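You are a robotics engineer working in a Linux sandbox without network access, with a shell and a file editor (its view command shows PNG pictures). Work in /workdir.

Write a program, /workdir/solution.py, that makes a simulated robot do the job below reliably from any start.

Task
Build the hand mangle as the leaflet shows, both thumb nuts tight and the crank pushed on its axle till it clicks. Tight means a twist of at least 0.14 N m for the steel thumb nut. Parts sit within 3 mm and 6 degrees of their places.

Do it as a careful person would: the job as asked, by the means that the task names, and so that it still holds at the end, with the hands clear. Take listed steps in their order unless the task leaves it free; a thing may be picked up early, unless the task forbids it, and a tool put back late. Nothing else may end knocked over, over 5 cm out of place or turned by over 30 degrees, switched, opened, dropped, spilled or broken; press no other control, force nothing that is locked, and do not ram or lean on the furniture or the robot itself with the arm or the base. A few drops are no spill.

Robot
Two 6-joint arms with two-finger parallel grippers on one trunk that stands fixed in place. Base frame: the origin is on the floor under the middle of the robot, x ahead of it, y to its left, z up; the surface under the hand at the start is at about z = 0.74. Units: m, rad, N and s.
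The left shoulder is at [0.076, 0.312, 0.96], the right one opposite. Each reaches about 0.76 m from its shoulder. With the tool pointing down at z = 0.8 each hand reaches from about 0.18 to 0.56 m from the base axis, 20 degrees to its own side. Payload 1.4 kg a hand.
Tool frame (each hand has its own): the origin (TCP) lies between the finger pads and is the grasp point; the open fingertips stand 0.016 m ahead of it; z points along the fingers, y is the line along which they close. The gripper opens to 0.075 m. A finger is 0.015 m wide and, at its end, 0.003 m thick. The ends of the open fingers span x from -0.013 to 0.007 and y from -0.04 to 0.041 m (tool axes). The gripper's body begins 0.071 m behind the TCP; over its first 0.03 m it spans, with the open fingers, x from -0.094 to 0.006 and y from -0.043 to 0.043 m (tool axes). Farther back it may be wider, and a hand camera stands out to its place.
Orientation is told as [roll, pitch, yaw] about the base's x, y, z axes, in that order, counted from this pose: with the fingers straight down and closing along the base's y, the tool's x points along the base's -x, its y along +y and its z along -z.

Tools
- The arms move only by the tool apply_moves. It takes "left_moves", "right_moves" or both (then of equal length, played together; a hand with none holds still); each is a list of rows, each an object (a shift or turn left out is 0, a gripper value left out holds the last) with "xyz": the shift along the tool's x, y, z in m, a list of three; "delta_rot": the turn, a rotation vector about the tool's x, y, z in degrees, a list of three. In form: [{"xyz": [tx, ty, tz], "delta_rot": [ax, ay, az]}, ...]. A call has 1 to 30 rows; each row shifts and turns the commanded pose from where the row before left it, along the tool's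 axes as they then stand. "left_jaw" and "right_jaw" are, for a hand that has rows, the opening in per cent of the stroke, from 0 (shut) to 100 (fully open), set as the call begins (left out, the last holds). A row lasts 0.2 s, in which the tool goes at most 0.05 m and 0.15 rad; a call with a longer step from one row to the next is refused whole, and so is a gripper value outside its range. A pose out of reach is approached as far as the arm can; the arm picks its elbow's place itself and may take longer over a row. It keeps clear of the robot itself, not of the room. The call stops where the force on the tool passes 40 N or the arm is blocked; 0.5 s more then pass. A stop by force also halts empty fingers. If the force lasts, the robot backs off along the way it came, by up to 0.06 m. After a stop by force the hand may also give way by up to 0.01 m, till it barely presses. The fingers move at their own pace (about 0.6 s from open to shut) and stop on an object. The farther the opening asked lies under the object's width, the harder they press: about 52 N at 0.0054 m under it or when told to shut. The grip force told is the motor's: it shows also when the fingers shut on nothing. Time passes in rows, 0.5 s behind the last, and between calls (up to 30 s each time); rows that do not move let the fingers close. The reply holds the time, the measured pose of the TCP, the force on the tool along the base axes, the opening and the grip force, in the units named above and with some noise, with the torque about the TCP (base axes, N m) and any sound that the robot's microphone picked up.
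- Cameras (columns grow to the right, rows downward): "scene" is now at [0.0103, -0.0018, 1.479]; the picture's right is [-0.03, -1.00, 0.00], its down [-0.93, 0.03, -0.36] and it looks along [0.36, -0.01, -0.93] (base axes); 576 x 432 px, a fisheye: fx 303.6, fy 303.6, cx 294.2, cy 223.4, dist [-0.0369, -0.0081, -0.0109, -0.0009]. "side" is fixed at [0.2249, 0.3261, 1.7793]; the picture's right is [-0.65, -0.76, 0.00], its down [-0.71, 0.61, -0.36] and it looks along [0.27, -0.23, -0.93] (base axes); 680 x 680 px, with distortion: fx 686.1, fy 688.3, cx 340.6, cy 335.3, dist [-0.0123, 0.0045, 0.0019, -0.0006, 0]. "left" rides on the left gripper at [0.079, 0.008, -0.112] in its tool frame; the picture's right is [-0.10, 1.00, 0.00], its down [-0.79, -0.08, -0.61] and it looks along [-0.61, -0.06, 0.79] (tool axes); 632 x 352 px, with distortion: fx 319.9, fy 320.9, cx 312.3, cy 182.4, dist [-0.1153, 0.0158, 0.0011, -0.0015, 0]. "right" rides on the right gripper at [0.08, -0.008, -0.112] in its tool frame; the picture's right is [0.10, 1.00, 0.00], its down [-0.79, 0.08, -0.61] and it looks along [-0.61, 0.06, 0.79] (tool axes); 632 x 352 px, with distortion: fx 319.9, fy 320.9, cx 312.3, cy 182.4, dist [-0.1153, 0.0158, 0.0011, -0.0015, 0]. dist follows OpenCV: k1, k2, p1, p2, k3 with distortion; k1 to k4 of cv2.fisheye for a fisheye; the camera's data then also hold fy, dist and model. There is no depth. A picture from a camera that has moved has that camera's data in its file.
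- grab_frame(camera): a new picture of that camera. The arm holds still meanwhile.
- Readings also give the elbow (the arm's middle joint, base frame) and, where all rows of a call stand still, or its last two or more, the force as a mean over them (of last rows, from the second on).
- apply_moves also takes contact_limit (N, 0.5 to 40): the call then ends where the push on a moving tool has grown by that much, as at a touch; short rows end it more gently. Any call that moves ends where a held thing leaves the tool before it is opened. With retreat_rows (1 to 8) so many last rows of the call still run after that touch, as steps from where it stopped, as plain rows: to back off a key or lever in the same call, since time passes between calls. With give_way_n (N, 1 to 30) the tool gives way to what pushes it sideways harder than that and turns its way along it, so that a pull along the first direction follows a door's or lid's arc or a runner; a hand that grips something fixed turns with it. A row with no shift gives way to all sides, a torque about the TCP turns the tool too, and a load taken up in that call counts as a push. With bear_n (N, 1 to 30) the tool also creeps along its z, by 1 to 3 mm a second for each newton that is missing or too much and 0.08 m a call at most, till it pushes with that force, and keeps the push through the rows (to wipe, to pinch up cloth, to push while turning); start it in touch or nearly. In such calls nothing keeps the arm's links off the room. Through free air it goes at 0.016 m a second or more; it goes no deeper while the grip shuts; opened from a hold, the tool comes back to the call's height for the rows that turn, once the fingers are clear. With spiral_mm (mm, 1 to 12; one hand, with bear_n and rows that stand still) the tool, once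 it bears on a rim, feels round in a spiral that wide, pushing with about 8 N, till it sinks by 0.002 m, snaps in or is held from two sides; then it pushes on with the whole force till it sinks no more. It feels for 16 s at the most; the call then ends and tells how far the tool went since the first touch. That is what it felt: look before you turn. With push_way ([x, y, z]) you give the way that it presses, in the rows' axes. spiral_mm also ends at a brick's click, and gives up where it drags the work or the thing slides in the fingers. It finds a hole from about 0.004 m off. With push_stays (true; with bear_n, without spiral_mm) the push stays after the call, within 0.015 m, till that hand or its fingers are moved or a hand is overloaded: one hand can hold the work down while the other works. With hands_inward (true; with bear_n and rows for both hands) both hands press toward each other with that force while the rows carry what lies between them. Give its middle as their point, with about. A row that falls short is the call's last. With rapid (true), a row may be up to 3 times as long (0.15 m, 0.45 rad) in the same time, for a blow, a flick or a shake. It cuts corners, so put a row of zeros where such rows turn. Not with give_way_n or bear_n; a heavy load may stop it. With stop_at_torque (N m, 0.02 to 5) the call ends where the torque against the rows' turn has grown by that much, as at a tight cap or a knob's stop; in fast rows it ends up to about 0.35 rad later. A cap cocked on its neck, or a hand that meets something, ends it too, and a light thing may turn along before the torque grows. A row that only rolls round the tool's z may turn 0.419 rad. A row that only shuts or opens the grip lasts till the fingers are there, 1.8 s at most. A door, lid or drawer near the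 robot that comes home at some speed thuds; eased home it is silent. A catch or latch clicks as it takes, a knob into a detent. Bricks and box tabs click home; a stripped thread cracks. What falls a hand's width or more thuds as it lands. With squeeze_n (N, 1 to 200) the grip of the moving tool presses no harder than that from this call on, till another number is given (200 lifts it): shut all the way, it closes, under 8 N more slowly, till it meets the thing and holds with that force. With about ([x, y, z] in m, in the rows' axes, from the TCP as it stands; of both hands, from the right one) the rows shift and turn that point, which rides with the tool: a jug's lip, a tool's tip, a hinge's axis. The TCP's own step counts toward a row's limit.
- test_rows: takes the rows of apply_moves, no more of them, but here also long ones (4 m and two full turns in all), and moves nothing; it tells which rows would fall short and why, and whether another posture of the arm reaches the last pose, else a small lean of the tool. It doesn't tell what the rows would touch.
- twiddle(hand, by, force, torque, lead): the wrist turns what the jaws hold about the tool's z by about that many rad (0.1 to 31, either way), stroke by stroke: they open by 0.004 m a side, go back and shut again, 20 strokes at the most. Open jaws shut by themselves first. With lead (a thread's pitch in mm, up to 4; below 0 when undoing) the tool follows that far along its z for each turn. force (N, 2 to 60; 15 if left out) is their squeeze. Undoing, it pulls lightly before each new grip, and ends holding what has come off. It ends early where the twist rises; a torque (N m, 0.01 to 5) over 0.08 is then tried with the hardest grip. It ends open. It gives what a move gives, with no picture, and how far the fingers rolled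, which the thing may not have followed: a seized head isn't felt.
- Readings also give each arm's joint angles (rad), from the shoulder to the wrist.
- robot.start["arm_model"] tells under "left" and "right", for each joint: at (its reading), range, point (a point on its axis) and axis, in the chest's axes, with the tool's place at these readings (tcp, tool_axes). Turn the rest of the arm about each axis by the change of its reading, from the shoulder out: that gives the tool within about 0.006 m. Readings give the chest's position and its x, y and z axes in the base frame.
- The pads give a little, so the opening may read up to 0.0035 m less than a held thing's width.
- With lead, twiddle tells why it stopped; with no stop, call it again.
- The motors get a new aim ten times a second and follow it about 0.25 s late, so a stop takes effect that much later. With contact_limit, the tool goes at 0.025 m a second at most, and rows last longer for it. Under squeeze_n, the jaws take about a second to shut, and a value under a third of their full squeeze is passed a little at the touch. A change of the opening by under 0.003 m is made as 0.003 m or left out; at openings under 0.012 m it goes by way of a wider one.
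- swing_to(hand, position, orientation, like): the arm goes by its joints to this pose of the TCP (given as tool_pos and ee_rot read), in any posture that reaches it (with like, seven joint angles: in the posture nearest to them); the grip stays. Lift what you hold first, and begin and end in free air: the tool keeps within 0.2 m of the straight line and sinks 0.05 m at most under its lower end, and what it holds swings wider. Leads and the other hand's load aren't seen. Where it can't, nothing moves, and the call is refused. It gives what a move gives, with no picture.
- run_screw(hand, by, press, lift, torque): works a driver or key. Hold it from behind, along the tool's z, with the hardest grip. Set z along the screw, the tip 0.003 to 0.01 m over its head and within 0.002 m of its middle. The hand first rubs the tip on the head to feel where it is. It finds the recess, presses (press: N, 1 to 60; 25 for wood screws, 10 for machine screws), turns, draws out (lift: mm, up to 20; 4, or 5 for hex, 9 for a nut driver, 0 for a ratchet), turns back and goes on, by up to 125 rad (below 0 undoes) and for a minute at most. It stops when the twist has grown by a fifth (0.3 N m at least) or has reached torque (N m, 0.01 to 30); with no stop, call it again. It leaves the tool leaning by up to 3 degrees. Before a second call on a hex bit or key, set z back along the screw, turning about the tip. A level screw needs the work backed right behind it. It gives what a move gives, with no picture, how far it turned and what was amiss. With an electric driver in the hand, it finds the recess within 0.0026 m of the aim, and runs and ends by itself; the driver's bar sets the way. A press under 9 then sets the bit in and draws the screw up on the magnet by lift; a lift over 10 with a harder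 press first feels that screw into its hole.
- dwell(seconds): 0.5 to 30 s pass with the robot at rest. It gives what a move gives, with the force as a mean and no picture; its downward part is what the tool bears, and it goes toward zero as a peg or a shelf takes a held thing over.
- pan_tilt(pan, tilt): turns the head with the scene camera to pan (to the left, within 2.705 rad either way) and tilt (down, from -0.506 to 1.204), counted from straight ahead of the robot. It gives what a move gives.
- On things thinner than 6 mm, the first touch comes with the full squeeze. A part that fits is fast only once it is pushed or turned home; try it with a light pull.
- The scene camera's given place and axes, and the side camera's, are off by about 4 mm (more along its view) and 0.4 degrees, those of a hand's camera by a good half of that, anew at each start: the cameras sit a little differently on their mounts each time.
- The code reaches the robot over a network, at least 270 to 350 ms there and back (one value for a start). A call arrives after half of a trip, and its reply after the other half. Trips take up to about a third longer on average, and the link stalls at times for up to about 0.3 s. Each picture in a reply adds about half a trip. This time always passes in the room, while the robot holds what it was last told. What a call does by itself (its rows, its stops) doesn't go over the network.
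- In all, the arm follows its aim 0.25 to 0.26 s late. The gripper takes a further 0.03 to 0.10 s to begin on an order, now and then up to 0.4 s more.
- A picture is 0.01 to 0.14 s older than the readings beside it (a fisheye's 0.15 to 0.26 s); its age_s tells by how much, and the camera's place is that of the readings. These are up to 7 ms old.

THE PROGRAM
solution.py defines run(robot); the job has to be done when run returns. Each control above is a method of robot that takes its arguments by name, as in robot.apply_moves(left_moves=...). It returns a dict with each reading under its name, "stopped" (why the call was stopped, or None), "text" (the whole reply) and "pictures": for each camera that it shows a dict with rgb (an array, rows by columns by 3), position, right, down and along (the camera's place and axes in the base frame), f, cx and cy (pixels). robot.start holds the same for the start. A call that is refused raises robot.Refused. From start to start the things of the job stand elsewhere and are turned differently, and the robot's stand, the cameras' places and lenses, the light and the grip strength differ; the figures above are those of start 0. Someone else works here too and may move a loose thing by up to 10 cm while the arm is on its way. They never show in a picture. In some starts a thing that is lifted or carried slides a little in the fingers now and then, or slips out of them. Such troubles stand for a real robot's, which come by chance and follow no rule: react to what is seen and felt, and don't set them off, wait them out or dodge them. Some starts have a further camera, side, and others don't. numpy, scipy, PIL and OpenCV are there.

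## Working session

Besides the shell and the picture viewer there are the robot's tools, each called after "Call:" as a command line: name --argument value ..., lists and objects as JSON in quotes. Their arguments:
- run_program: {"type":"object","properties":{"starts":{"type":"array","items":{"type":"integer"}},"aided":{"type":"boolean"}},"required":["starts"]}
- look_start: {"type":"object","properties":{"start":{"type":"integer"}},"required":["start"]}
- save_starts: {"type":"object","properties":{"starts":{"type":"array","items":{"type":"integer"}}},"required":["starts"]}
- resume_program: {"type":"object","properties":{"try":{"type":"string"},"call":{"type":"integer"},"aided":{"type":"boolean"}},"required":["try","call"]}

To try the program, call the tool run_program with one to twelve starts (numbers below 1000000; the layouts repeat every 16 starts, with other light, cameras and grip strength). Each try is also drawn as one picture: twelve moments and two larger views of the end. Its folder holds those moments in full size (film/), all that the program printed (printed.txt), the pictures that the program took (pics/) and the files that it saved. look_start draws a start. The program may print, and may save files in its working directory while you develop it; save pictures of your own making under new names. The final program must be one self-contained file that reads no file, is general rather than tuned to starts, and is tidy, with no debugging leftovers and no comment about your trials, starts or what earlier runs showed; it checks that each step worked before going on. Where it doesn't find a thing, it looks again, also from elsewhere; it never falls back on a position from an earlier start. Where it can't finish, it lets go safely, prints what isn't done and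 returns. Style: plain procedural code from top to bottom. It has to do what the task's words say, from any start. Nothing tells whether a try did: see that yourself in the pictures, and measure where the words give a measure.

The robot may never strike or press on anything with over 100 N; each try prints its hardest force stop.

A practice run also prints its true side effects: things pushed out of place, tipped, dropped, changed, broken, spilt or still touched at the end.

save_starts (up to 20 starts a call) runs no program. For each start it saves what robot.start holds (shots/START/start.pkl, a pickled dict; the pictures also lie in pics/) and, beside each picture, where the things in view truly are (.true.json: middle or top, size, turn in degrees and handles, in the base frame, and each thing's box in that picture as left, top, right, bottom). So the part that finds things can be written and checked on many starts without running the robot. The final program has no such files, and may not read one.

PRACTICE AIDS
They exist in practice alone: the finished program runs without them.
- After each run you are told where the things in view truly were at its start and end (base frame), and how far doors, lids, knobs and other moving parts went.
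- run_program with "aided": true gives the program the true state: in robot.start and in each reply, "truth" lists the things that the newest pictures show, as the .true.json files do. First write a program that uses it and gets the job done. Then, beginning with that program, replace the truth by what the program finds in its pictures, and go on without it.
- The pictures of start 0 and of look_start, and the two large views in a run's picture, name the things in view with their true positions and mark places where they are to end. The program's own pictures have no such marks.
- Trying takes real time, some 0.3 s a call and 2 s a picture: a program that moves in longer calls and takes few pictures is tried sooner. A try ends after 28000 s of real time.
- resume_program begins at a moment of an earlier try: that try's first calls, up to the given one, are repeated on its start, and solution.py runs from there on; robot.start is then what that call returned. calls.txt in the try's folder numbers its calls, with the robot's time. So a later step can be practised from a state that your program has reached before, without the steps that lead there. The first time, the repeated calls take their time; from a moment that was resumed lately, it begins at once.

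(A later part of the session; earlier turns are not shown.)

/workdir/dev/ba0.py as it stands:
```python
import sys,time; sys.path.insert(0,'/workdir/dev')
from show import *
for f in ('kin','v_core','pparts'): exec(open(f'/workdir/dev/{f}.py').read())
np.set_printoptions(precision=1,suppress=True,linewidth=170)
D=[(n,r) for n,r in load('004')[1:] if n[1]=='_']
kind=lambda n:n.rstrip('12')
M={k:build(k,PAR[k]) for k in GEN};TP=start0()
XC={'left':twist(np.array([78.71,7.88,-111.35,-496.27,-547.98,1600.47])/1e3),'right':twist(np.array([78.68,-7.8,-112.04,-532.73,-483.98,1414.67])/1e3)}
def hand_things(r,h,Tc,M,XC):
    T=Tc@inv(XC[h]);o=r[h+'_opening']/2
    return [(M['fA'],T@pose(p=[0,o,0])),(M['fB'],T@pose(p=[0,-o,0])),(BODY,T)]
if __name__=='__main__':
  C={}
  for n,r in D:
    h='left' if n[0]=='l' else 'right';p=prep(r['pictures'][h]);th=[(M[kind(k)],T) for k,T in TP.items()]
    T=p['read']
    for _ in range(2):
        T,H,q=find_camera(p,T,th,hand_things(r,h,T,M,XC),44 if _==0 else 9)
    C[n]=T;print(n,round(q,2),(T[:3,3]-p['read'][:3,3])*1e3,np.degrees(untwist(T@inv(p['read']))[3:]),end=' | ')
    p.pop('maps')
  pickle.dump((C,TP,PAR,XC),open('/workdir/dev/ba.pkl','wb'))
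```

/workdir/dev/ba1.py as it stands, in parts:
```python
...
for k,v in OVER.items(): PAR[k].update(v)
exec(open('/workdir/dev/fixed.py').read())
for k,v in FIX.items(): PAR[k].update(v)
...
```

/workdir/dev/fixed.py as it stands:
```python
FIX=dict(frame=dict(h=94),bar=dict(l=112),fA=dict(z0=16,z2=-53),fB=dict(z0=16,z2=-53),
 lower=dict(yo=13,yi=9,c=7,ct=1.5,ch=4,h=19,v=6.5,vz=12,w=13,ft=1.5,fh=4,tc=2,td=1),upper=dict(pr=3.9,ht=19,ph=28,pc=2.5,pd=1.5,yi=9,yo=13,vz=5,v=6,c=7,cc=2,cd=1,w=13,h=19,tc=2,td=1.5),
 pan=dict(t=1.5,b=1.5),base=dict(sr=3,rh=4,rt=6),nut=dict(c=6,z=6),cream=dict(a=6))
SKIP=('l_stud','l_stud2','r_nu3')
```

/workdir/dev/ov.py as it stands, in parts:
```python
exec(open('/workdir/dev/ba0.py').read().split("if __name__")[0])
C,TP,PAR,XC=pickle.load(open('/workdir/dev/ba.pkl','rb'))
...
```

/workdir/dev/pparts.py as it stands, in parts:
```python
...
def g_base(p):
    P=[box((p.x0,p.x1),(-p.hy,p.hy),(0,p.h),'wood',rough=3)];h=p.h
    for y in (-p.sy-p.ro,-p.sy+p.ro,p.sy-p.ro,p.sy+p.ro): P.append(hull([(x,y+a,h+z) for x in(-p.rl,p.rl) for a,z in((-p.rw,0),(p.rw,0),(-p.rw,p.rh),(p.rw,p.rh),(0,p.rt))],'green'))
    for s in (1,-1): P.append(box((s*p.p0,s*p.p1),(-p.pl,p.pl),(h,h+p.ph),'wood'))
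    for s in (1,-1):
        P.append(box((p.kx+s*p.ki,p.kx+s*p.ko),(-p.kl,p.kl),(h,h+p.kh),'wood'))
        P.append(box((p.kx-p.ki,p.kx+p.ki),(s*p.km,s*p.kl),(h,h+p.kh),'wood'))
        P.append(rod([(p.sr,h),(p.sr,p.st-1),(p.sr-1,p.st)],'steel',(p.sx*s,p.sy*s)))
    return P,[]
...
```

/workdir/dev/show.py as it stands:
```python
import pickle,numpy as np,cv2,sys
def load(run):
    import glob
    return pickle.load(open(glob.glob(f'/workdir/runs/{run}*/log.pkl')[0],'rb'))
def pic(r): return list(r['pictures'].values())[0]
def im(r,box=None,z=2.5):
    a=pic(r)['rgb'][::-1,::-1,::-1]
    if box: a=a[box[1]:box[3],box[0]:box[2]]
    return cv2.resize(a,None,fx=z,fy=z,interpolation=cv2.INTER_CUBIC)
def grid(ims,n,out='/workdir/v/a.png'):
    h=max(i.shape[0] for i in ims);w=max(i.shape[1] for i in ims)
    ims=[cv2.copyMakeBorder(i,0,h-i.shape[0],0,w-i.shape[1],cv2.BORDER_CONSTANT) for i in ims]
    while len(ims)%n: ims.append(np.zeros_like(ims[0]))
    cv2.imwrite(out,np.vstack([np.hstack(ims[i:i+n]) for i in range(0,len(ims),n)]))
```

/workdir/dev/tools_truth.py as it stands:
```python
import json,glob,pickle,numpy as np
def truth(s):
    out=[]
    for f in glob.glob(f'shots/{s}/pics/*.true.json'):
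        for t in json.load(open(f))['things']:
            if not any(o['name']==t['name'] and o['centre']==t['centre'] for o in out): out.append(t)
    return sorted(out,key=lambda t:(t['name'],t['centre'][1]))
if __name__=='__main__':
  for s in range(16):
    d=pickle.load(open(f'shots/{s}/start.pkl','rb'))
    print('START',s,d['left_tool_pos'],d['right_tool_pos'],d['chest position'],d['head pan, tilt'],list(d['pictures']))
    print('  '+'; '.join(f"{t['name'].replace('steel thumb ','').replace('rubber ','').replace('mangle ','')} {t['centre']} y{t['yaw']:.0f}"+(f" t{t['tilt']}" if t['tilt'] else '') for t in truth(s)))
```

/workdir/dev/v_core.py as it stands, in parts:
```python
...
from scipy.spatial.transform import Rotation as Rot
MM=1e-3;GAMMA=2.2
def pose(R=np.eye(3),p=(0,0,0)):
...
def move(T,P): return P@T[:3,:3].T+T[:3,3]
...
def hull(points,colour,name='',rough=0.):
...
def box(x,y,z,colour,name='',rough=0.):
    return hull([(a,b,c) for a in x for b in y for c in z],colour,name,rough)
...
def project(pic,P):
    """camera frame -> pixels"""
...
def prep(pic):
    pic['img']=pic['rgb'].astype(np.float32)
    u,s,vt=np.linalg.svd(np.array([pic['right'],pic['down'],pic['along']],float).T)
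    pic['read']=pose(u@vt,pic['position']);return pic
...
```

View /workdir/start0/pics/000_side.png

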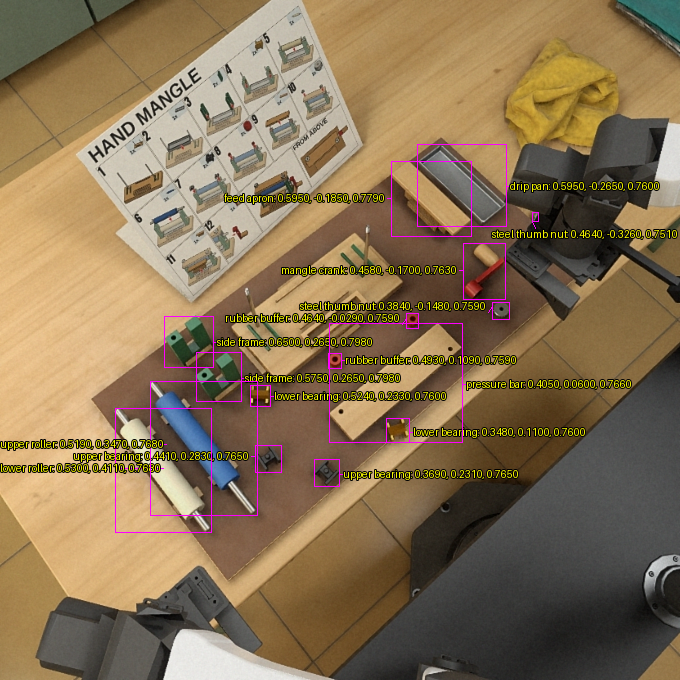

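```bash
cd /workdir; python -c "
import sys; sys.path.insert(0,'dev')
from show import *
D=dict(load('004'))
grid([im(D[n],None,1.5) for n in ('l_b1','l_b2','r_b2','r_b6')],2)
grid([im(D[n],(166,130,466,352),2.2) for n in ('l_ub1','l_ub2','l_ub4','l_lb1','l_lb2','l_lb3')],3,'v/b.png')
"; python dev/tools_truth.py | cut -c1-1200
```

```text
START 0 [0.2538, 0.4744, 0.9701] [0.299, -0.1423, 0.9739] [-0.0001, 0.0002, 0.9599] [-0.031, 1.201] ['scene', 'right', 'left', 'side']
  drip pan [0.595, -0.265, 0.76] y0; feed apron [0.595, -0.185, 0.779] y0; lower bearing [0.348, 0.11, 0.76] y-114; lower bearing [0.524, 0.233, 0.76] y48; lower roller [0.53, 0.411, 0.768] y-90 t90; crank [0.458, -0.17, 0.763] y-90 t90; pressure bar [0.405, 0.06, 0.766] y-90; buffer [0.464, -0.029, 0.759] y147; buffer [0.493, 0.109, 0.759] y-171; side frame [0.65, 0.265, 0.798] y0; side frame [0.575, 0.265, 0.798] y0; nut [0.464, -0.326, 0.751] y-114 t53; nut [0.384, -0.148, 0.759] y179; upper bearing [0.369, 0.231, 0.765] y-175; upper bearing [0.441, 0.283, 0.765] y85; upper roller [0.519, 0.347, 0.768] y-90 t90
START 1 [0.2753, 0.4397, 0.9714] [0.3432, -0.1992, 0.974] [-0.0001, -0.0001, 0.9599] [-0.227, 1.201] ['scene', 'right', 'left', 'side']
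  drip pan [0.595, -0.365, 0.76] y0; feed apron [0.592, -0.233, 0.779] y163; lower bearing [0.484, 0.047, 0.76] y-165; lower bearing [0.333, 0.089, 0.756] y104 t42; lower roller [0.53, 0.311, 0.768] y-90 t90; crank [0.458, -0.27, 0.763] y-90 t90; pressure bar [0.405, -0.04, 0.766] y-90; buffer [0.654, -0.435, 0.748] y138; buffer [0.428, -0.345, 0.759] y119; side frame [0.65, 0.165, 0.798] y0; side frame [0.575, 0.165, 0.798] y0; nut [0.466, -0.399, 0.759] y-27; nut [0.428, -0.19, 0.759] y-26; upper bearing [0.347, -0.155, 0.765] y-168; upper bearing [0.524, 0.193, 0.765] y47; upper roller [0.519, 0.247, 0.768] y-90 t90
START 2 [0.2804, 0.4323, 0.9916] [0.2757, -0.1859, 1.0319] [-0.0001, 0.0, 0.9599] [0.204, 0.71] ['scene', 'right', 'left', 'side']
  drip pan [0.689, -0.38, 0.76] y-26; feed apron [0.595, -0.285, 0.779] y0; lower bearing [0.334, 0.143, 0.755] y-99 t40; lower bearing [0.355, 0.223, 0.76] y-58; lower roller [0.53, 0.311, 0.768] y-90 t90; crank [0.458, -0.27, 0.763] y-90 t90; pressure bar [0.405, -0.04, 0.766] y-90; buffer [0.536, -0.414, 0.759] y-135; buffer [0.477, 0.081, 0.759] y-118; side frame [0.65, 0.165, 0.798] y0; side frame [0.575, 0.165, 0.798] y0; nut [0.405, -0.342, 0.759] y61; nut [0.328, -0.31, 0.752] y94 t90; upper bearing [0.332, -0.092, 0.759] y53 t34; upper bearing [0.329, -0.043, 0.758] y8 t29; upper roller [0.519, 0.247, 0.768] y-90 t90
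START 3 [0.3009, 0.145, 1.0096] [0.3133, -0.1105, 0.9739] [-0.0001, -0.0002, 0.9599] [-0.129, 1.004] ['scene', 'right', 'left', 'side']
  drip pan [0.511, -0.351, 0.76] y99; feed apron [0.642, -0.292, 0.779] y41; lower bearing [0.485, 0.204, 0.76] y82; lower bearing [0.312, 0.323, 0.76] y-64; lower roller [0.48, 0.361, 0.768] y-90 t90; crank [0.408, -0.22, 0.763] y-90 t90; pressure bar [0.355, 0.01, 0.766] y-90; buffer [0.266, -0.149, 0.748] y68 t180; buffer [0.296, 0.078, 0.759] y68; side frame [0.6, 0.215, 0.798] y0; side frame [0.525, 0.215, 0.798] y0; nut [0.391, -0.349, 0.759] y50; nut [0.47, -0.156, 0.759] y-5; upper bearing [0.438, 0.067, 0.765] y-130; upper bearing [0.422, 0.239, 0.765] y-62; upper roller [0.469, 0.297, 0.768] y-90 t90
START 4 [0.2624, 0.0669, 0.9758] [0.291, -0.1607, 0.9734] [-0.0001, -0.0001, 0.9602] [0.208, 1.201] ['scene', 'right', 'left', 'side']
  drip pan [0.631, -0.392, 0.76] y-172; feed apron [0.624, -0.266, 0.779] y89; lower bearing [0.426, 0.042, 0.76] y31; lower bearing [0.284, 0.057, 0.755] y144 t39; lower roller [0.48, 0.311, 0.768] y-90 t90; crank [0.408, -0.27, 0.763] y-90 t90; pressure bar [0.355, -0.04, 0.766] y-90; buffer [0.43, -0.429, 0.748] y-16; buffer [0.428, -0.126, 0.759] y101; side frame [0.6, 0.165, 0.798] y0; side frame [0.525, 0.165, 0.798] y0; nut [0.297, -0.197, 0.759] y129; nut [0.492, -0.188, 0.759] y94; upper bearing [0.445, 0.198, 0.765] y-170; upper bearing [0.313, 0.237, 0.765] y82; upper roller [0.469, 0.247, 0.768] y-90 t90
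START 5 [0.2696, 0.4522, 1.0193] [0.2963, -0.1493, 1.0251] [0.0001, -0.0, 0.9599] [0.286, 1.194] ['scene', 'right', 'left', 'side']
  drip pan [0.607, -0.343, 0.76] y1; feed apron [0.545, -0.235, 0.779] y0; lower bearing [0.297, 0.051, 0.76] y176; lower bearing [0.393, 0.151, 0.76] y9; lower roller [0.48, 0.361, 0.768] y-90 t90; crank [0.408, -0.22, 0.763] y-90 t90; pressure bar [0.355, 0.01, 0.766] y-90; buffer [0.275, -0.304, 0.748] y91; buffer [0.377, -0.302, 0.759] y47; side frame [0.6, 0.215, 0.798] y0; side frame [0.525, 0.215, 0.798] y0; nut [0.279, -0.167, 0.752] y-88 t90; nut [0.284, -0.104, 0.751] y-155 t54; upper bearing [0.368, 0.224, 0.765] y-7; upper bearing [0.27, 0.237, 0.754] y26; upper roller [0.469, 0.297, 0.768] y-90 t90
START 6 [0.2943, 0.4169, 0.9713] [0.3091, -0.2451, 0.9739] [-0.0, -0.0002, 0.9601] [-0.234, 1.045] ['scene', 'right', 'left', 'side']
  drip pan [0.642, -0.454, 0.76] y-147; feed apron [0.587, -0.29, 0.779] y-9; lower bearing [0.473, -0.173, 0.76] y-164; lower bearing [0.347, -0.033, 0.76] y-88; lower roller [0.53, 0.261, 0.768] y-90 t90; crank [0.458, -0.32, 0.763] y-90 t90; pressure bar [0.405, -0.09, 0.766] y-90; buffer [0.517, -0.384, 0.759] y-29; buffer [0.333, -0.316, 0.748] y129; side frame [0.65, 0.115, 0.798] y0; side frame [0.575, 0.115, 0.798] y0; nut [0.407, -0.48, 0.752] y180 t90; nut [0.456, -0.451, 0.759] y175; upper bearing [0.464, -0.043, 0.765] y18; upper bearing [0.507, 0.137, 0.765] y-89; upper roller [0.519, 0.197, 0.768] y-90 t90
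START 7 [0.3147, 0.101, 0.976] [0.2541, -0.4697, 1.0072] [0.0001, -0.0, 0.9601] [0.229, 1.201] ['scene', 'right', 'left', 'side']
  drip pan [0.545, -0.315, 0.76] y0; feed apron [0.545, -0.235, 0.779] y0; lower bearing [0.415, 0.108, 0.76] y-150; lower bearing [0.348, 0.195, 0.76] y12; lower roller [0.48, 0.361, 0.768] y-90 t90; crank [0.408, -0.22, 0.763] y-90 t90; pressure bar [0.355, 0.01, 0.766] y-90; buffer [0.341, -0.251, 0.759] y14; buffer [0.395, -0.128, 0.759] y-1; side frame [0.6, 0.215, 0.798] y0; side frame [0.525, 0.215, 0.798] y0; nut [0.381, -0.358, 0.759] y159; nut [0.48, -0.183, 0.759] y-69; upper bearing [0.298, -0.038, 0.765] y-26; upper bearing [0.413, 0.063, 0.765] y91; upper roller [0.469, 0.297, 0.768] y-90 t90
START 8 [0.3378, 0.2061, 0.9733] [0.2648, -0.0706, 0.9736] [-0.0, 0.0001, 0.96] [0.452, 0.979] ['scene', 'right', 'left', 'side']
  drip pan [0.556, -0.294, 0.76] y-158; feed apron [0.624, -0.125, 0.779] y-23; lower bearing [0.348, 0.099, 0.76] y134; lower bearing [0.325, 0.222, 0.749] y100; lower roller [0.53, 0.411, 0.768] y-90 t90; crank [0.458, -0.17, 0.763] y-90 t90; pressure bar [0.405, 0.06, 0.766] y-90; buffer [0.352, -0.211, 0.759] y-77; buffer [0.455, -0.025, 0.759] y176; side frame [0.65, 0.265, 0.798] y0; side frame [0.575, 0.265, 0.798] y0; nut [0.415, -0.274, 0.759] y-76; nut [0.329, 0.008, 0.748] y-70; upper bearing [0.406, 0.241, 0.765] y-85; upper bearing [0.332, 0.332, 0.759] y-124 t34; upper roller [0.519, 0.347, 0.768] y-90 t90
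START 9 [0.3021, 0.1357, 0.974] [0.2985, -0.1455, 0.996] [-0.0001, -0.0002, 0.9601] [0.124, 1.152] ['scene', 'right', 'left', 'side']
  drip pan [0.514, -0.315, 0.76] y-4; feed apron [0.545, -0.235, 0.779] y0; lower bearing [0.484, 0.209, 0.76] y-121; lower bearing [0.31, 0.305, 0.76] y-108; lower roller [0.48, 0.361, 0.768] y-90 t90; crank [0.408, -0.22, 0.763] y-90 t90; pressure bar [0.355, 0.01, 0.766] y-90; buffer [0.279, -0.097, 0.748] y-115; buffer [0.429, 0.055, 0.759] y114; side frame [0.6, 0.215, 0.798] y0; side frame [0.525, 0.215, 0.798] y0; nut [0.279, -0.352, 0.748] y99; nut [0.433, -0.081, 0.759] y-38; upper bearing [0.286, 0.18, 0.759] y-90 t50; upper bearing [0.296, 0.255, 0.765] y-160; upper roller [0.469, 0.297, 0.768] y-90 t90
START 10 [0.2956, 0.1535, 0.9742] [0.3112, -0.132, 0.9796] [0.0001, 0.0, 0.9599] [0.281, 0.991] ['scene', 'right', 'left', 'side']
  drip pan [0.565, -0.347, 0.76] y35; feed apron [0.545, -0.235, 0.779] y0; lower bearing [0.435, -0.007, 0.76] y6; lower bearing [0.31, 0.328, 0.76] y13; lower roller [0.48, 0.361, 0.768] y-90 t90; crank [0.408, -0.22, 0.763] y-90 t90; pressure bar [0.355, 0.01, 0.766] y-90; buffer [0.28, -0.071, 0.749] y97 t82; buffer [0.275, 0.049, 0.748] y142; side frame [0.6, 0.215, 0.798] y0; side frame [0.525, 0.215, 0.798] y0; nut [0.394, -0.329, 0.759] y18; nut [0.282, -0.266, 0.751] y52 t45; upper bearing [0.299, -0.145, 0.765] y6; upper bearing [0.301, 0.137, 0.765] y3; upper roller [0.469, 0.297, 0.768] y-90 t90
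START 11 [0.3145, 0.1031, 0.9746] [0.2899, -0.1623, 0.9733] [-0.0002, 0.0, 0.96] [-0.108, 1.201] ['scene', 'right', 'left', 'side']
  drip pan [0.548, -0.405, 0.76] y-76; feed apron [0.545, -0.285, 0.779] y0; lower bearing [0.279, 0.007, 0.749] y6; lower bearing [0.483, 0.182, 0.76] y18; lower roller [0.48, 0.311, 0.768] y-90 t90; crank [0.408, -0.27, 0.763] y-90 t90; pressure bar [0.355, -0.04, 0.766] y-90; buffer [0.404, -0.359, 0.759] y-2; buffer [0.284, -0.125, 0.748] y-145; side frame [0.6, 0.165, 0.798] y0; side frame [0.525, 0.165, 0.798] y0; nut [0.281, -0.323, 0.751] y100 t45; nut [0.41, -0.151, 0.759] y166; upper bearing [0.437, 0.002, 0.765] y-131; upper bearing [0.276, 0.143, 0.758] y-133 t29; upper roller [0.469, 0.247, 0.768] y-90 t90
START 12 [0.3364, 0.2059, 0.9736] [0.2638, -0.072, 0.9734] [-0.0, 0.0001, 0.9599] [0.216, 0.794] ['scene', 'right', 'left', 'side']
  drip pan [0.637, -0.307, 0.76] y-125; feed apron [0.595, -0.185, 0.779] y0; lower bearing [0.397, 0.249, 0.76] y-58; lower bearing [0.349, 0.26, 0.76] y-99; lower roller [0.53, 0.411, 0.768] y-90 t90; crank [0.458, -0.17, 0.763] y-90 t90; pressure bar [0.405, 0.06, 0.766] y-90; buffer [0.423, -0.33, 0.749] y-162 t82; buffer [0.462, 0.166, 0.759] y-99; side frame [0.65, 0.265, 0.798] y0; side frame [0.575, 0.265, 0.798] y0; nut [0.452, -0.278, 0.759] y120; nut [0.382, -0.275, 0.759] y170; upper bearing [0.346, 0.011, 0.765] y174; upper bearing [0.331, 0.126, 0.759] y-142 t34; upper roller [0.519, 0.347, 0.768] y-90 t90
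START 13 [0.3107, 0.1217, 0.9756] [0.2678, -0.4517, 0.9897] [0.0001, -0.0, 0.96] [0.543, 0.967] ['scene', 'right', 'left', 'side']
  drip pan [0.555, -0.279, 0.76] y-166; feed apron [0.545, -0.185, 0.779] y0; lower bearing [0.414, 0.022, 0.76] y-118; lower bearing [0.431, 0.089, 0.76] y-85; lower roller [0.48, 0.411, 0.768] y-90 t90; crank [0.408, -0.17, 0.763] y-90 t90; pressure bar [0.355, 0.06, 0.766] y-90; buffer [0.306, -0.184, 0.759] y18; buffer [0.448, -0.102, 0.759] y-16; side frame [0.6, 0.265, 0.798] y0; side frame [0.525, 0.265, 0.798] y0; nut [0.414, -0.265, 0.759] y-71; nut [0.338, -0.133, 0.759] y152; upper bearing [0.282, 0.116, 0.759] y148 t34; upper bearing [0.386, 0.293, 0.765] y-149; upper roller [0.469, 0.347, 0.768] y-90 t90
START 14 [0.314, 0.1181, 0.974] [0.2952, -0.1541, 1.0092] [-0.0002, -0.0002, 0.9601] [-0.34, 1.148] ['scene', 'right', 'left', 'side']
  drip pan [0.662, -0.384, 0.76] y-160; feed apron [0.582, -0.214, 0.779] y5; lower bearing [0.469, -0.09, 0.76] y-88; lower bearing [0.326, 0.087, 0.754] y39 t27; lower roller [0.53, 0.311, 0.768] y-90 t90; crank [0.458, -0.27, 0.763] y-90 t90; pressure bar [0.405, -0.04, 0.766] y-90; buffer [0.369, -0.231, 0.759] y31; buffer [0.483, 0.071, 0.759] y173; side frame [0.65, 0.165, 0.798] y0; side frame [0.575, 0.165, 0.798] y0; nut [0.499, -0.367, 0.759] y-80; nut [0.33, -0.149, 0.751] y119 t45; upper bearing [0.359, 0.18, 0.765] y-7; upper bearing [0.333, 0.232, 0.759] y-102 t34; upper roller [0.519, 0.247, 0.768] y-90 t90
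START 15 [0.3161, 0.0982, 0.9734] [0.2967, -0.1519, 0.9731] [-0.0001, 0.0001, 0.96] [-0.159, 1.018] ['scene', 'right', 'left', 'side']
  drip pan [0.545, -0.315, 0.76] y0; feed apron [0.545, -0.235, 0.779] y0; lower bearing [0.301, 0.245, 0.76] y-38; lower bearing [0.285, 0.289, 0.756] y-153 t44; lower roller [0.48, 0.361, 0.768] y-90 t90; crank [0.408, -0.22, 0.763] y-90 t90; pressure bar [0.355, 0.01, 0.766] y-90; buffer [0.431, -0.314, 0.759] y-56; buffer [0.274, -0.267, 0.749] y61 t98; side frame [0.6, 0.215, 0.798] y0; side frame [0.525, 0.215, 0.798] y0; nut [0.332, -0.382, 0.748] y109; nut [0.375, -0.319, 0.759] y-94; upper bearing [0.276, -0.009, 0.754] y-7; upper bearing [0.424, 0.068, 0.765] y173; upper roller [0.469, 0.297, 0.768] y-90 t90
```

View /workdir/v/a.png

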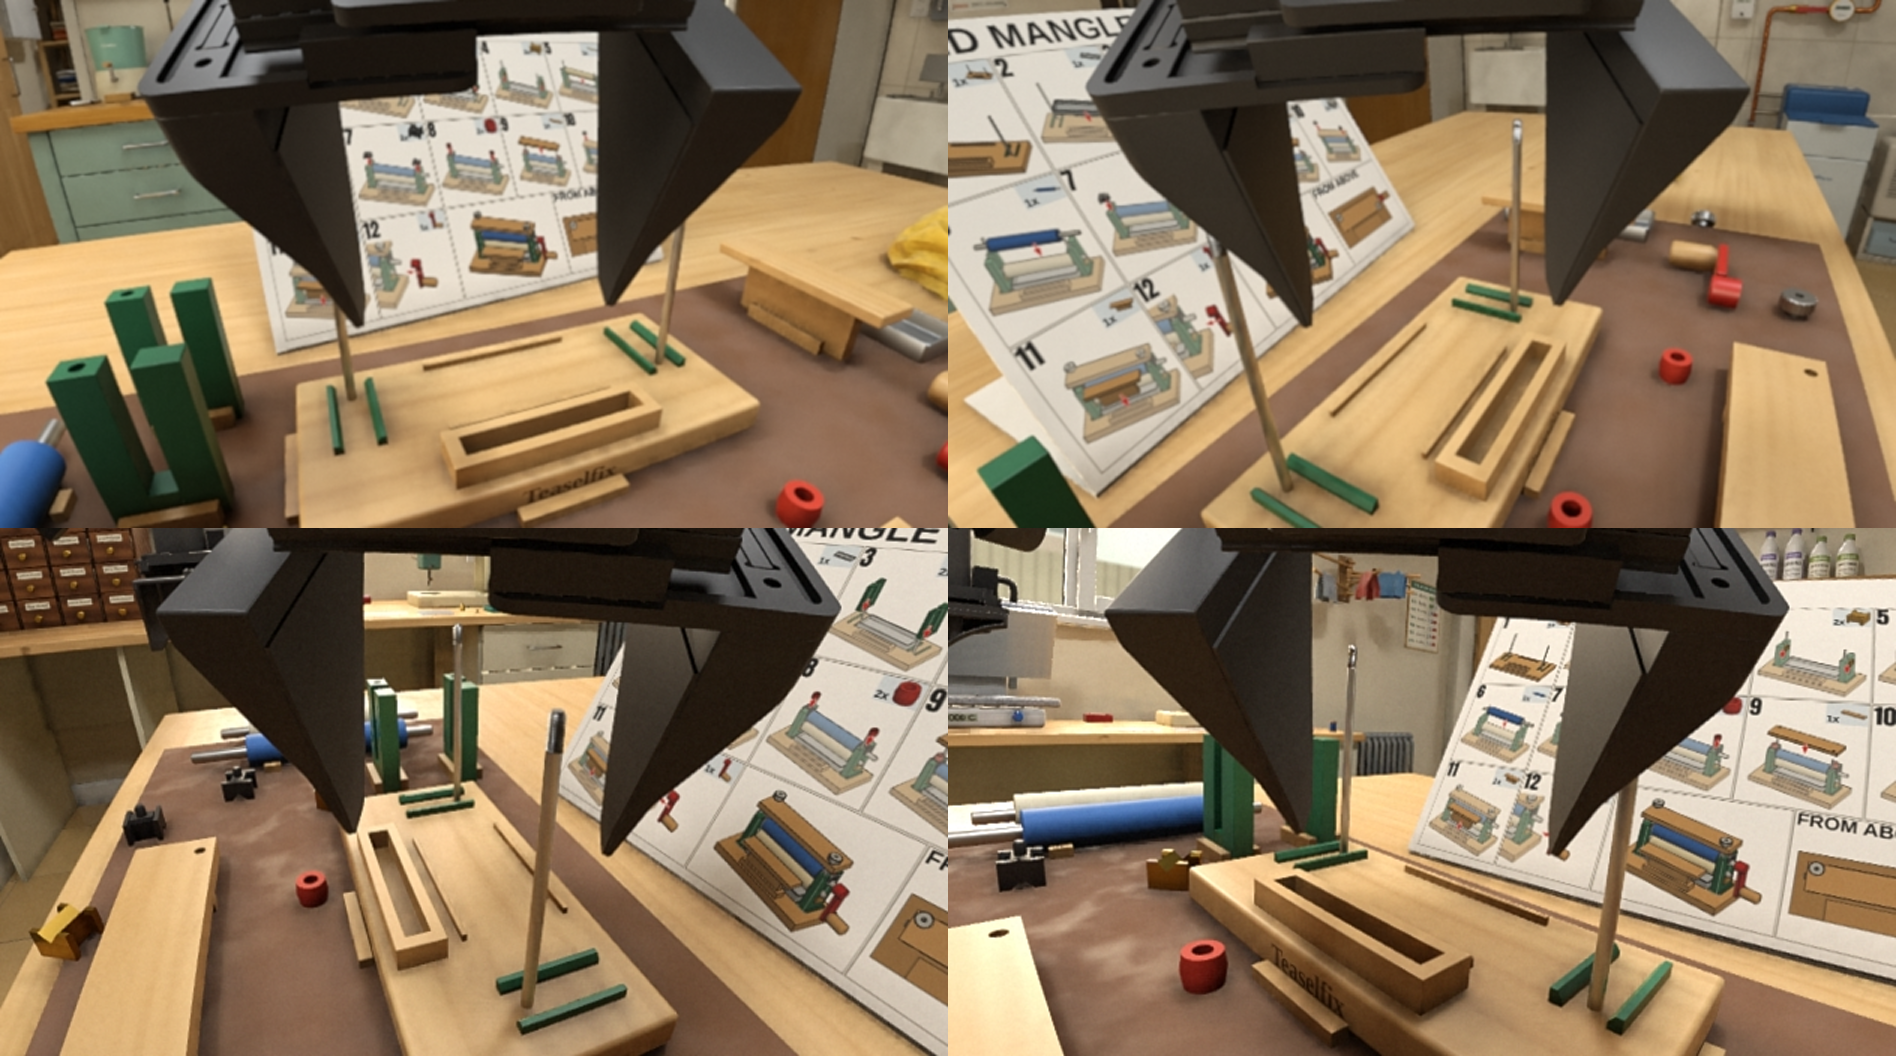

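View /workdir/v/b.png

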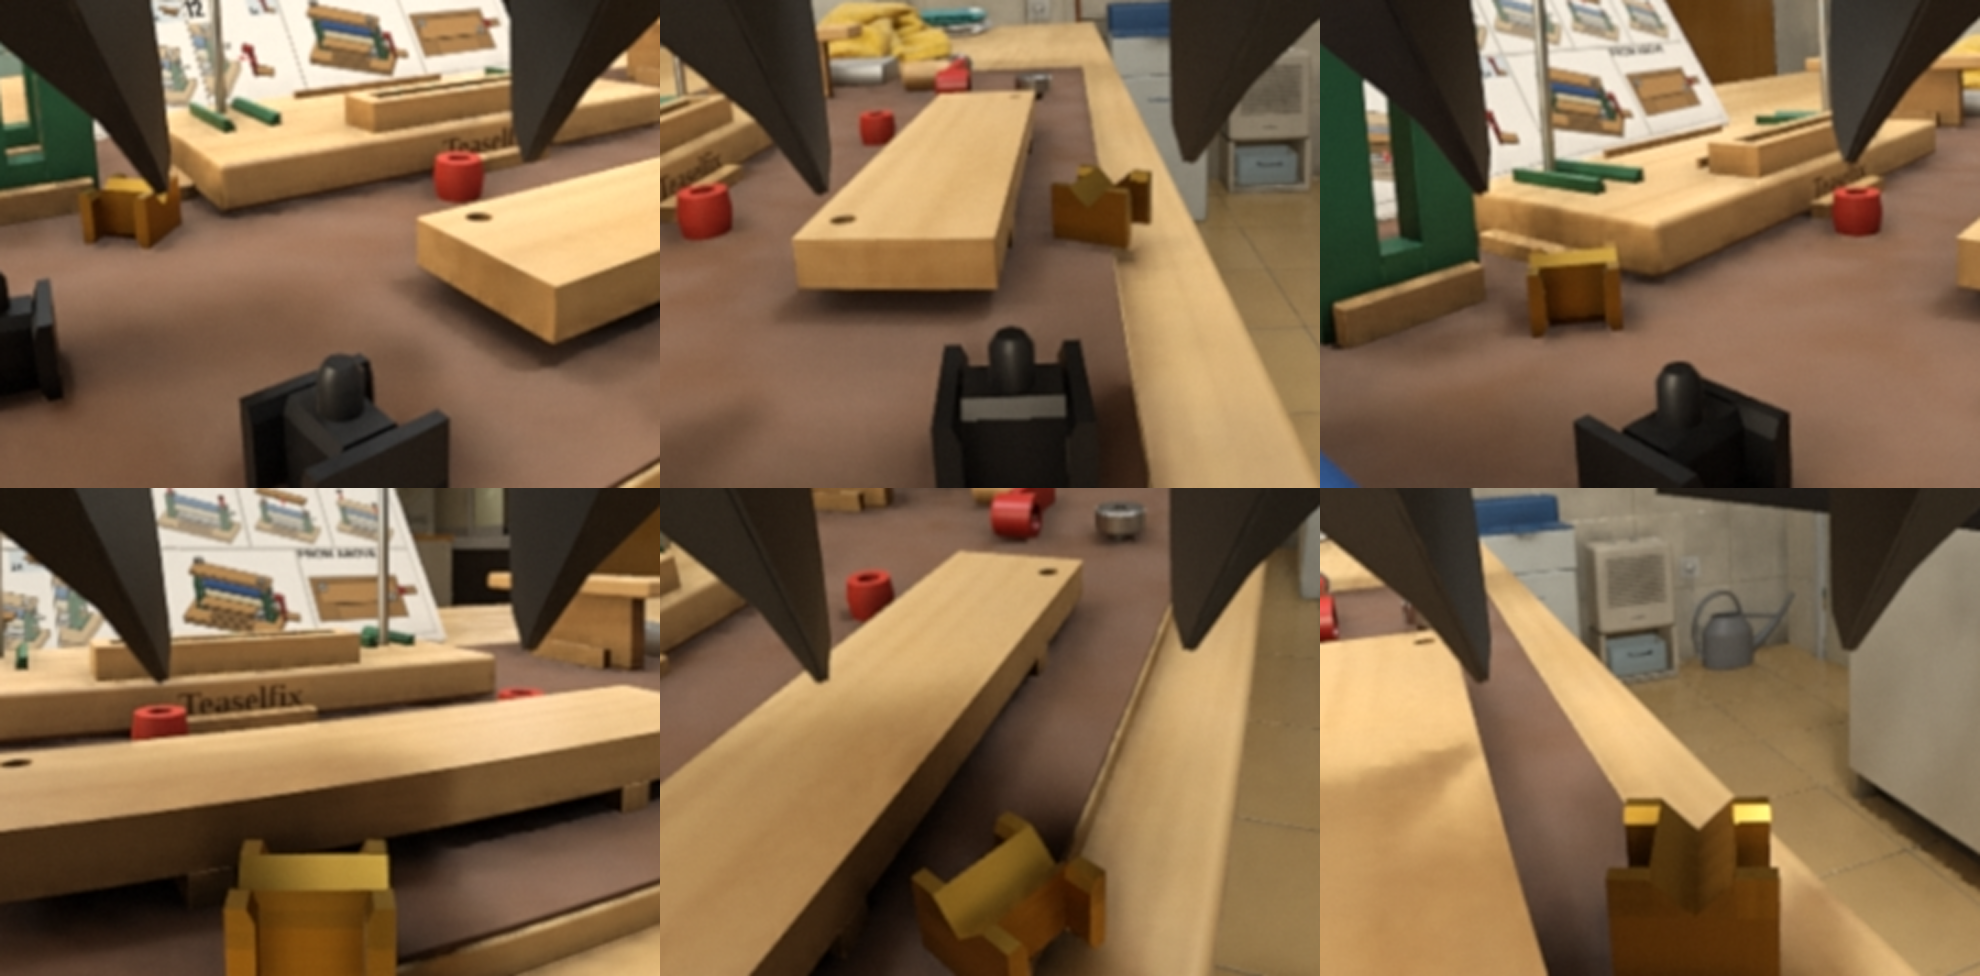

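```bash
cd /workdir; cat > dev/tri.py <<'E'
exec(open('/workdir/dev/ba0.py').read().split("if __name__")[0])
C,TP,PAR,XC=pickle.load(open('/workdir/dev/ba.pkl','rb'));D=dict(D)
def rect(n,z,x0,x1,y0,y1,s=5):
    h='left' if n[0]=='l' else 'right';p=prep(D[n]['pictures'][h])
    X,Y=np.meshgrid(np.arange(x1,x0,-1/s),np.arange(y1,y0,-1/s),indexing='ij')
    P=np.stack([X,Y,X*0+z],-1)*MM+[.6,.06,.751]
    uv=project(p,move(inv(C[n]),P)).astype(np.float32)
    im=cv2.remap(p['rgb'][:,:,::-1].copy(),uv,None,cv2.INTER_CUBIC)
    for x in range(-300,300,20):
        if x0<x<x1: r=int((x1-x)*s);im[r,::4]=(255,255,0);cv2.putText(im,str(x),(2,r-2),0,.4,(255,255,255))
    for y in range(-300,300,20):
        if y0<y<y1: c=int((y1-y)*s);im[::4,c]=(255,255,0);cv2.putText(im,str(y),(c+2,12),0,.4,(255,255,255))
    return im
if __name__=='__main__':
    grid([rect(n,float(sys.argv[1]),-95,60,-140,150,3.3) for n in sys.argv[2:]],2)
E
python dev/tri.py 22 l_b1 l_b2 l_b7 r_b1 r_b2 r_b7; python -c "
import pickle;C,TP,PAR,XC=pickle.load(open('dev/ba.pkl','rb'));print({k:round(float(v),1) for k,v in PAR['base'].items()},TP['base'])"
```

```text
{'x0': -75.1, 'x1': 40.4, 'hy': 130.8, 'h': 21.9, 'sy': 97.9, 'sx': 17.6, 'ro': 11.2, 'rl': 29.5, 'rw': -0.0, 'rh': 4.0, 'rt': 6.0, 'p0': 31.6, 'p1': 31.5, 'pl': 50.5, 'ph': 0.9, 'kx': -57.8, 'ki': 6.6, 'ko': 12.9, 'kl': 54.2, 'km': 54.2, 'kh': 13.9, 'sr': 3.0, 'st': 157.8} [[ 9.99999984e-01  1.80268349e-04  1.49183034e-05  5.97821515e-01]
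 [-1.80268068e-04  9.99999984e-01 -1.88184805e-05  6.63164286e-02]
 [-1.49216955e-05  1.88157909e-05  1.00000000e+00  7.51000258e-01]
 [ 0.00000000e+00  0.00000000e+00  0.00000000e+00  1.00000000e+00]]
```

View /workdir/v/a.png

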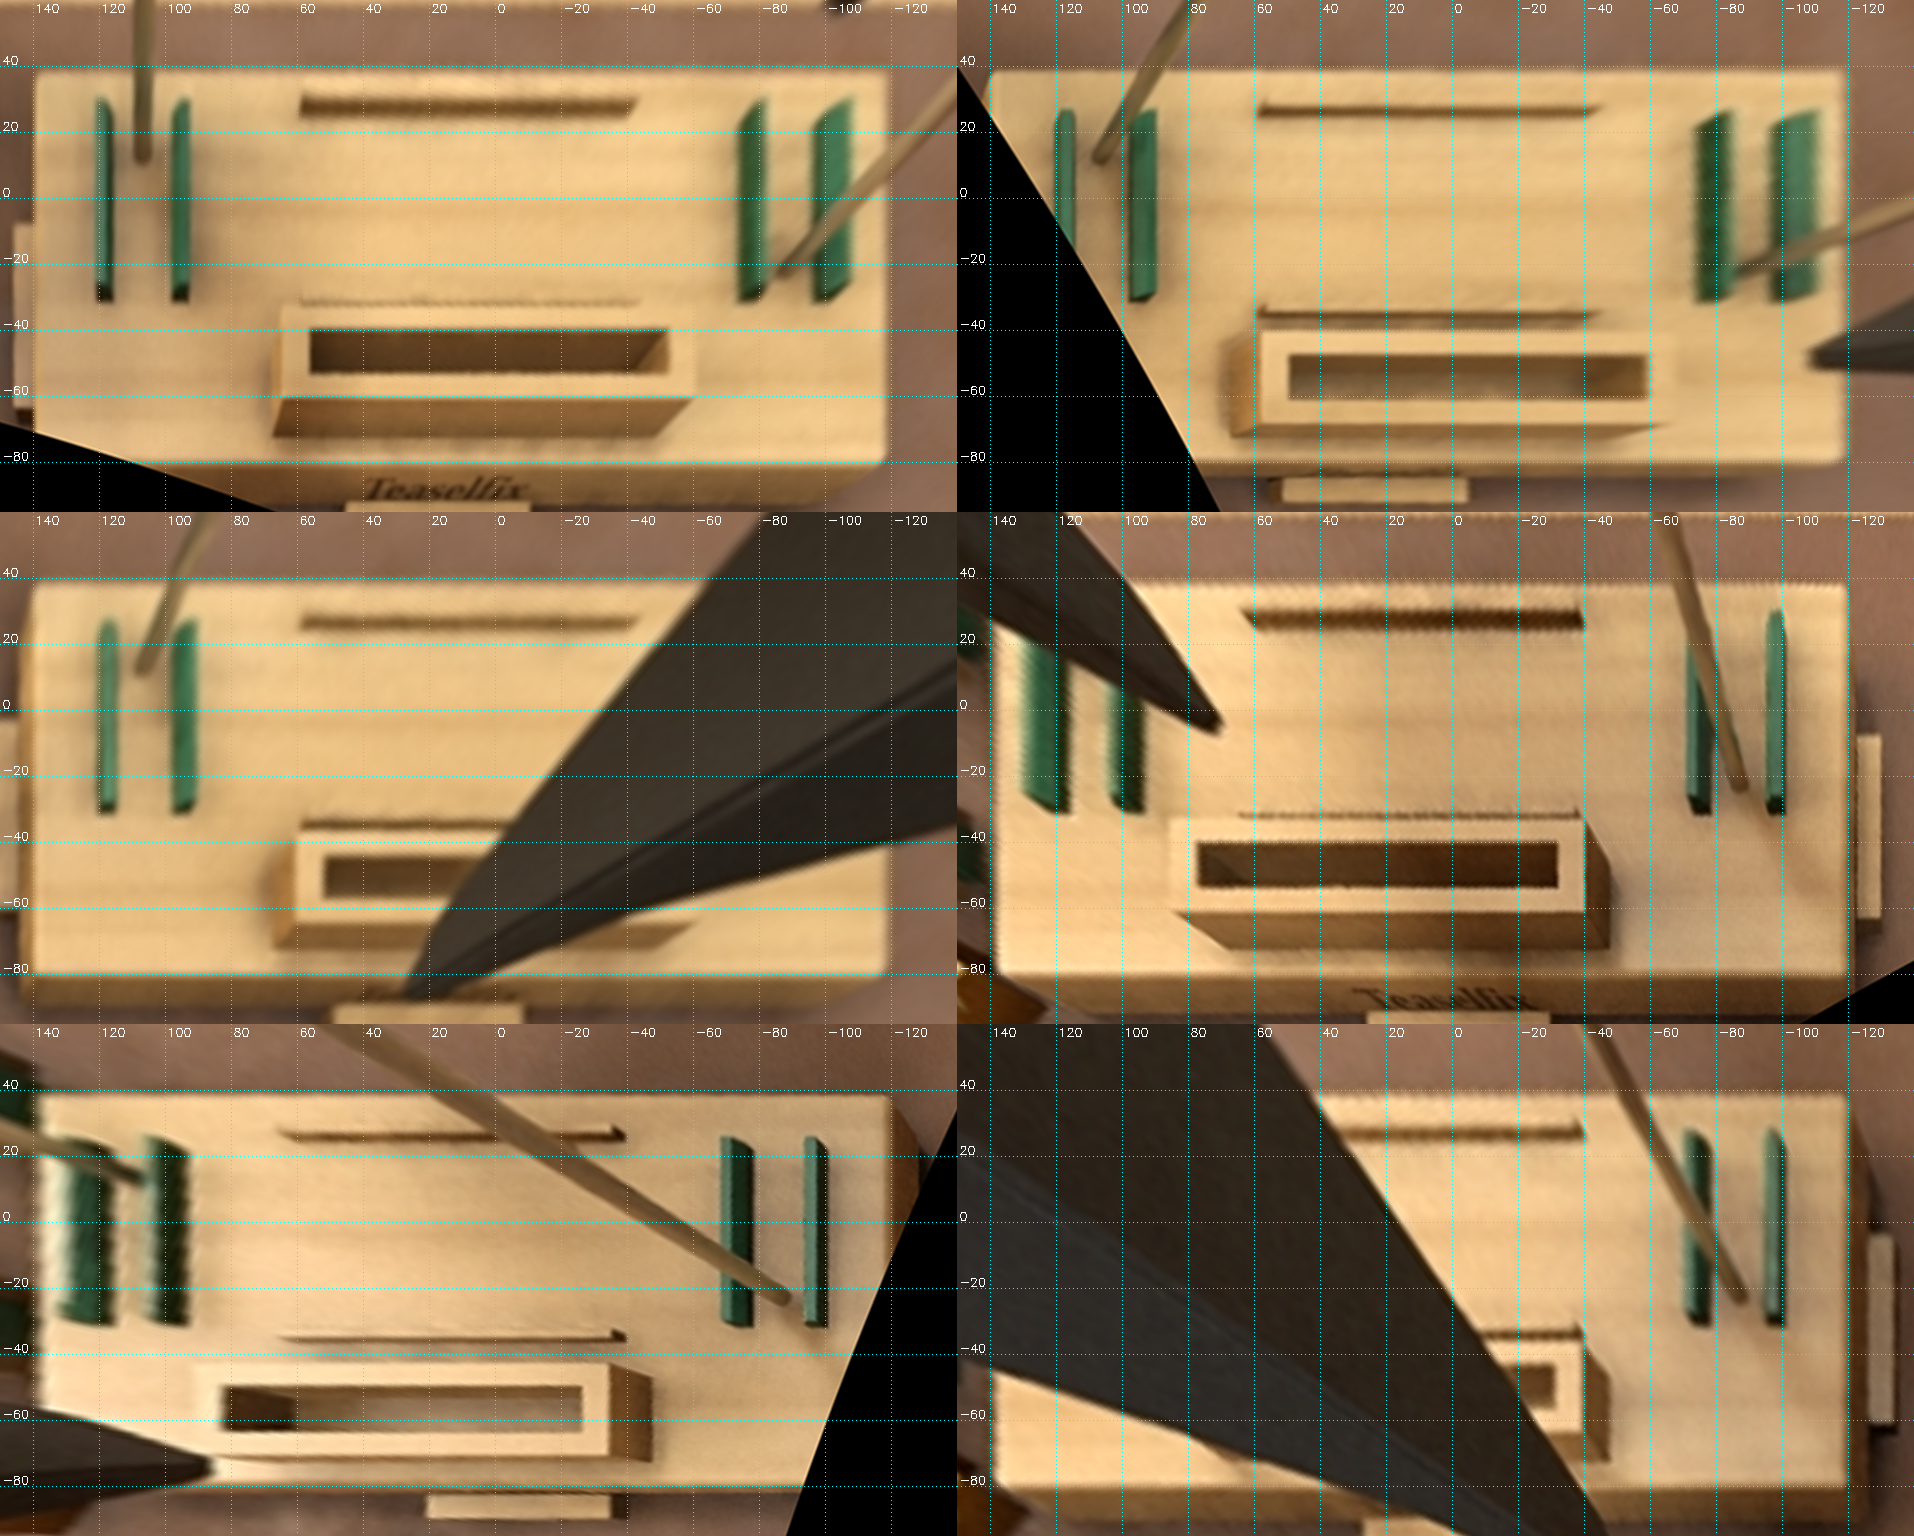

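```bash
cd /workdir; sed -i 's/GAMMA=2.2/GAMMA=1.9/' dev/v_core.py; python - <<'E'
import pickle,numpy as np
C,TP,PAR,XC=pickle.load(open('dev/ba.pkl','rb'))
TP['base']=np.eye(4);TP['base'][:3,3]=[.6-.0045,.06+.0103,.751]
PAR['base'].update(x0=-76.5,x1=43,hy=128.5,h=22,sy=97,sx=17.5,ro=11.2,rl=27.5,rw=2.5,rh=5,rt=5.2,p0=29.5,p1=32.5,pl=50,ph=4,kx=-54.5,ki=6.7,ko=14,kl=58,km=51,kh=14,st=158)
PAR['board'].update(bjx=-21,bjy=10.3,bj0=61,bj1=67,bjl=28,bjh=8,bkl=28,bk0=130,bk1=136)
pickle.dump((C,TP,PAR,XC),open('dev/ba.pkl','wb'))
s=open('dev/pparts.py').read()
s=s.replace("P.append(hull([(x,y+a,h+z) for x in(-p.rl,p.rl) for a,z in((-p.rw,0),(p.rw,0),(-p.rw,p.rh),(p.rw,p.rh),(0,p.rt))],'green'))","P.append(box((-p.rl,p.rl),(y-p.rw,y+p.rw),(h,h+p.rh),'green'))")
open('dev/pparts.py','w').write(s)
s=open('dev/fixed.py').read().replace("base=dict(sr=3,rh=4,rt=6)","base=dict(sr=3,rt=6)")
open('dev/fixed.py','w').write(s)
E
python dev/ba1.py "[3,2,2,1.5,1.5,1.5]"; python dev/ov.py 3 3 "(210,150)" l_b1:base@0,97,30 l_b2:base@-40,60,30 r_b2:base@-20,-80,30 r_b6:base@-40,-40,30 l_b6:base@0,90,30 r_b1:base@-40,-40,30
```

```text
3 0.582 {'left': np.float64(-0.08756863817379984), 'right': np.float64(-0.014125330104849712)}
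2 0.606 {'left': np.float64(-0.11892702531462859), 'right': np.float64(-0.017789409271398434)}
2 0.609 {'left': np.float64(-0.12767027740245424), 'right': np.float64(-0.020056914537204224)}
1.5 0.612 {'left': np.float64(-0.13784117118306038), 'right': np.float64(-0.010837576924126787)}
1.5 0.615 {'left': np.float64(-0.14236653459036405), 'right': np.float64(-0.008467089755216102)}
1.5 0.615 {'left': np.float64(-0.1429721585867769), 'right': np.float64(-0.007186650033434423)}
board x0=-254.1 x1=93.8 y0=-374.4 y1=371.3 fj0=9.0 fj1=15.8 fjl=23.9 fjh=12.0 rj0=52.1 rj1=67.8 rjy0=16.4 rjy1=21.3 rjh=8.0 bjx=-20.1 bjy=9.9 bj0=60.9 bj1=68.6 bjl=29.8 bjh=7.0 bkl=29.8 bk0=131.2 bk1=138.7 ajl=34.9 aj0=6.6 aj1=13.4 ajh=12.3
base x0=-75.3 x1=43.2 hy=128.4 h=22.0 sy=97.0 sx=17.6 ro=11.3 rl=26.9 rw=2.8 rh=6.2 rt=6.0 p0=29.0 p1=31.4 pl=49.9 ph=4.8 kx=-55.0 ki=6.7 ko=12.9 kl=57.9 km=50.7 kh=13.9 sr=3.0 st=158.2
frame w=27.9 s=7.2 t=7.8 h=94.0 f=21.9 r=3.7 hx=17.6
cream r=17.0 l=82.9 a=6.0 e0=114.6 e1=115.5
blue r=16.9 l=83.4 a=6.0 e0=138.2 e1=115.0
bar w=27.0 l=112.0 h=14.0 r=3.8 hx=17.5 hy=97.0
lower yo=13.0 yi=9.0 c=7.0 ct=1.5 ch=4.0 h=19.0 v=6.5 vz=12.0 w=13.0 ft=1.5 fh=4.0 tc=2.0 td=1.0
upper pr=3.9 ht=19.0 ph=28.0 pc=2.5 pd=1.5 yi=9.0 yo=13.0 vz=5.0 v=6.0 c=7.0 cc=2.0 cd=1.0 w=13.0 h=19.0 tc=2.0 td=1.5
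buffer r0=8.9 r=10.1 z=6.8? h=16.1 b=4.6
nut c=6.0 z=6.0 r=11.9 h=17.0 b=3.3
pan w=27.4 l=80.3 t=1.5 b=1.5 h=17.8
apron t=6.0 m=50.0 z=47.0 x0=-19.5 x1=19.7 l=74.6 h=55.5
crank r=12.0 l=21.0 w=11.6 a0=11.7 a1=18.4 e=71.4 s=9.6 hr=11.9 he=59.7 hz=60.0 b=7.6
fA z0=16.0 z1=-10.9? z2=-53.0 xf=6.5 xb0=-6.7? xb1=-25.6? xb2=-72.1? t0=2.8 t1=7.6 t2=25.4 i2=4.9
fB z0=16.0 z1=-11.0? z2=-53.0 xf=6.4 xb0=-6.5? xb1=-26.9? xb2=-71.1? t0=2.8 t1=7.4 t2=24.5 i2=4.0
board [ 0. -0. -0.] [ 0. -0. -0.] 0.78 | base [-5.   9.9 -0. ] [-0.  0. -0.] 0.65 | frame1 [-25. 205.   0.] [-0.  0. 90.] 0.84 | frame2 [ 50.1 205.   -0. ] [-0.  -0.  90.1] 0.74 | cream [-70. 351.  17.] [ -0.   0. -90.] 0.66 | blue [-69.5 287.   17. ] [ -0.   0. -90.] 0.66 | bar [-195.   -0.    8.] [ 0. -0. -0.] 0.89 | lower1 [-76.  172.9   0. ] [ 0. -0. 48.] 0.4 | lower2 [-252.   50.   -0.] [   0.     0.  -114.6] 0.32 | upper1 [-231.   171.1   -0. ] [   0.    -0.  -175.3] 0.49 | upper2 [-159.   223.1   -0. ] [-0.  -0.  84.7] 0.47 | buffer1 [-107.    48.9    0. ] [-0. -0. -0.] 0.86 | buffer2 [-136.1  -89.1   -0. ] [-0. -0.  0.] 0.87 | nut1 [-216.2 -208.     0. ] [-0.  0.  0.] 0.58 | pan [  -5.2 -325.     0. ] [ 0.   0.  89.6] 0.65 | apron [  -5.2 -245.    -0. ] [-0. -0. 90.] 0.68 | crank [-172.2 -199.9   12. ] [-69.2  69.4  69.4] 0.7 | {'left': array([  79.8,   10. , -111.9, -491.5, -547.4, 1600. ]), 'right': array([  78.6,   -7.5, -110. , -529.6, -482.8, 1414.3])}
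```

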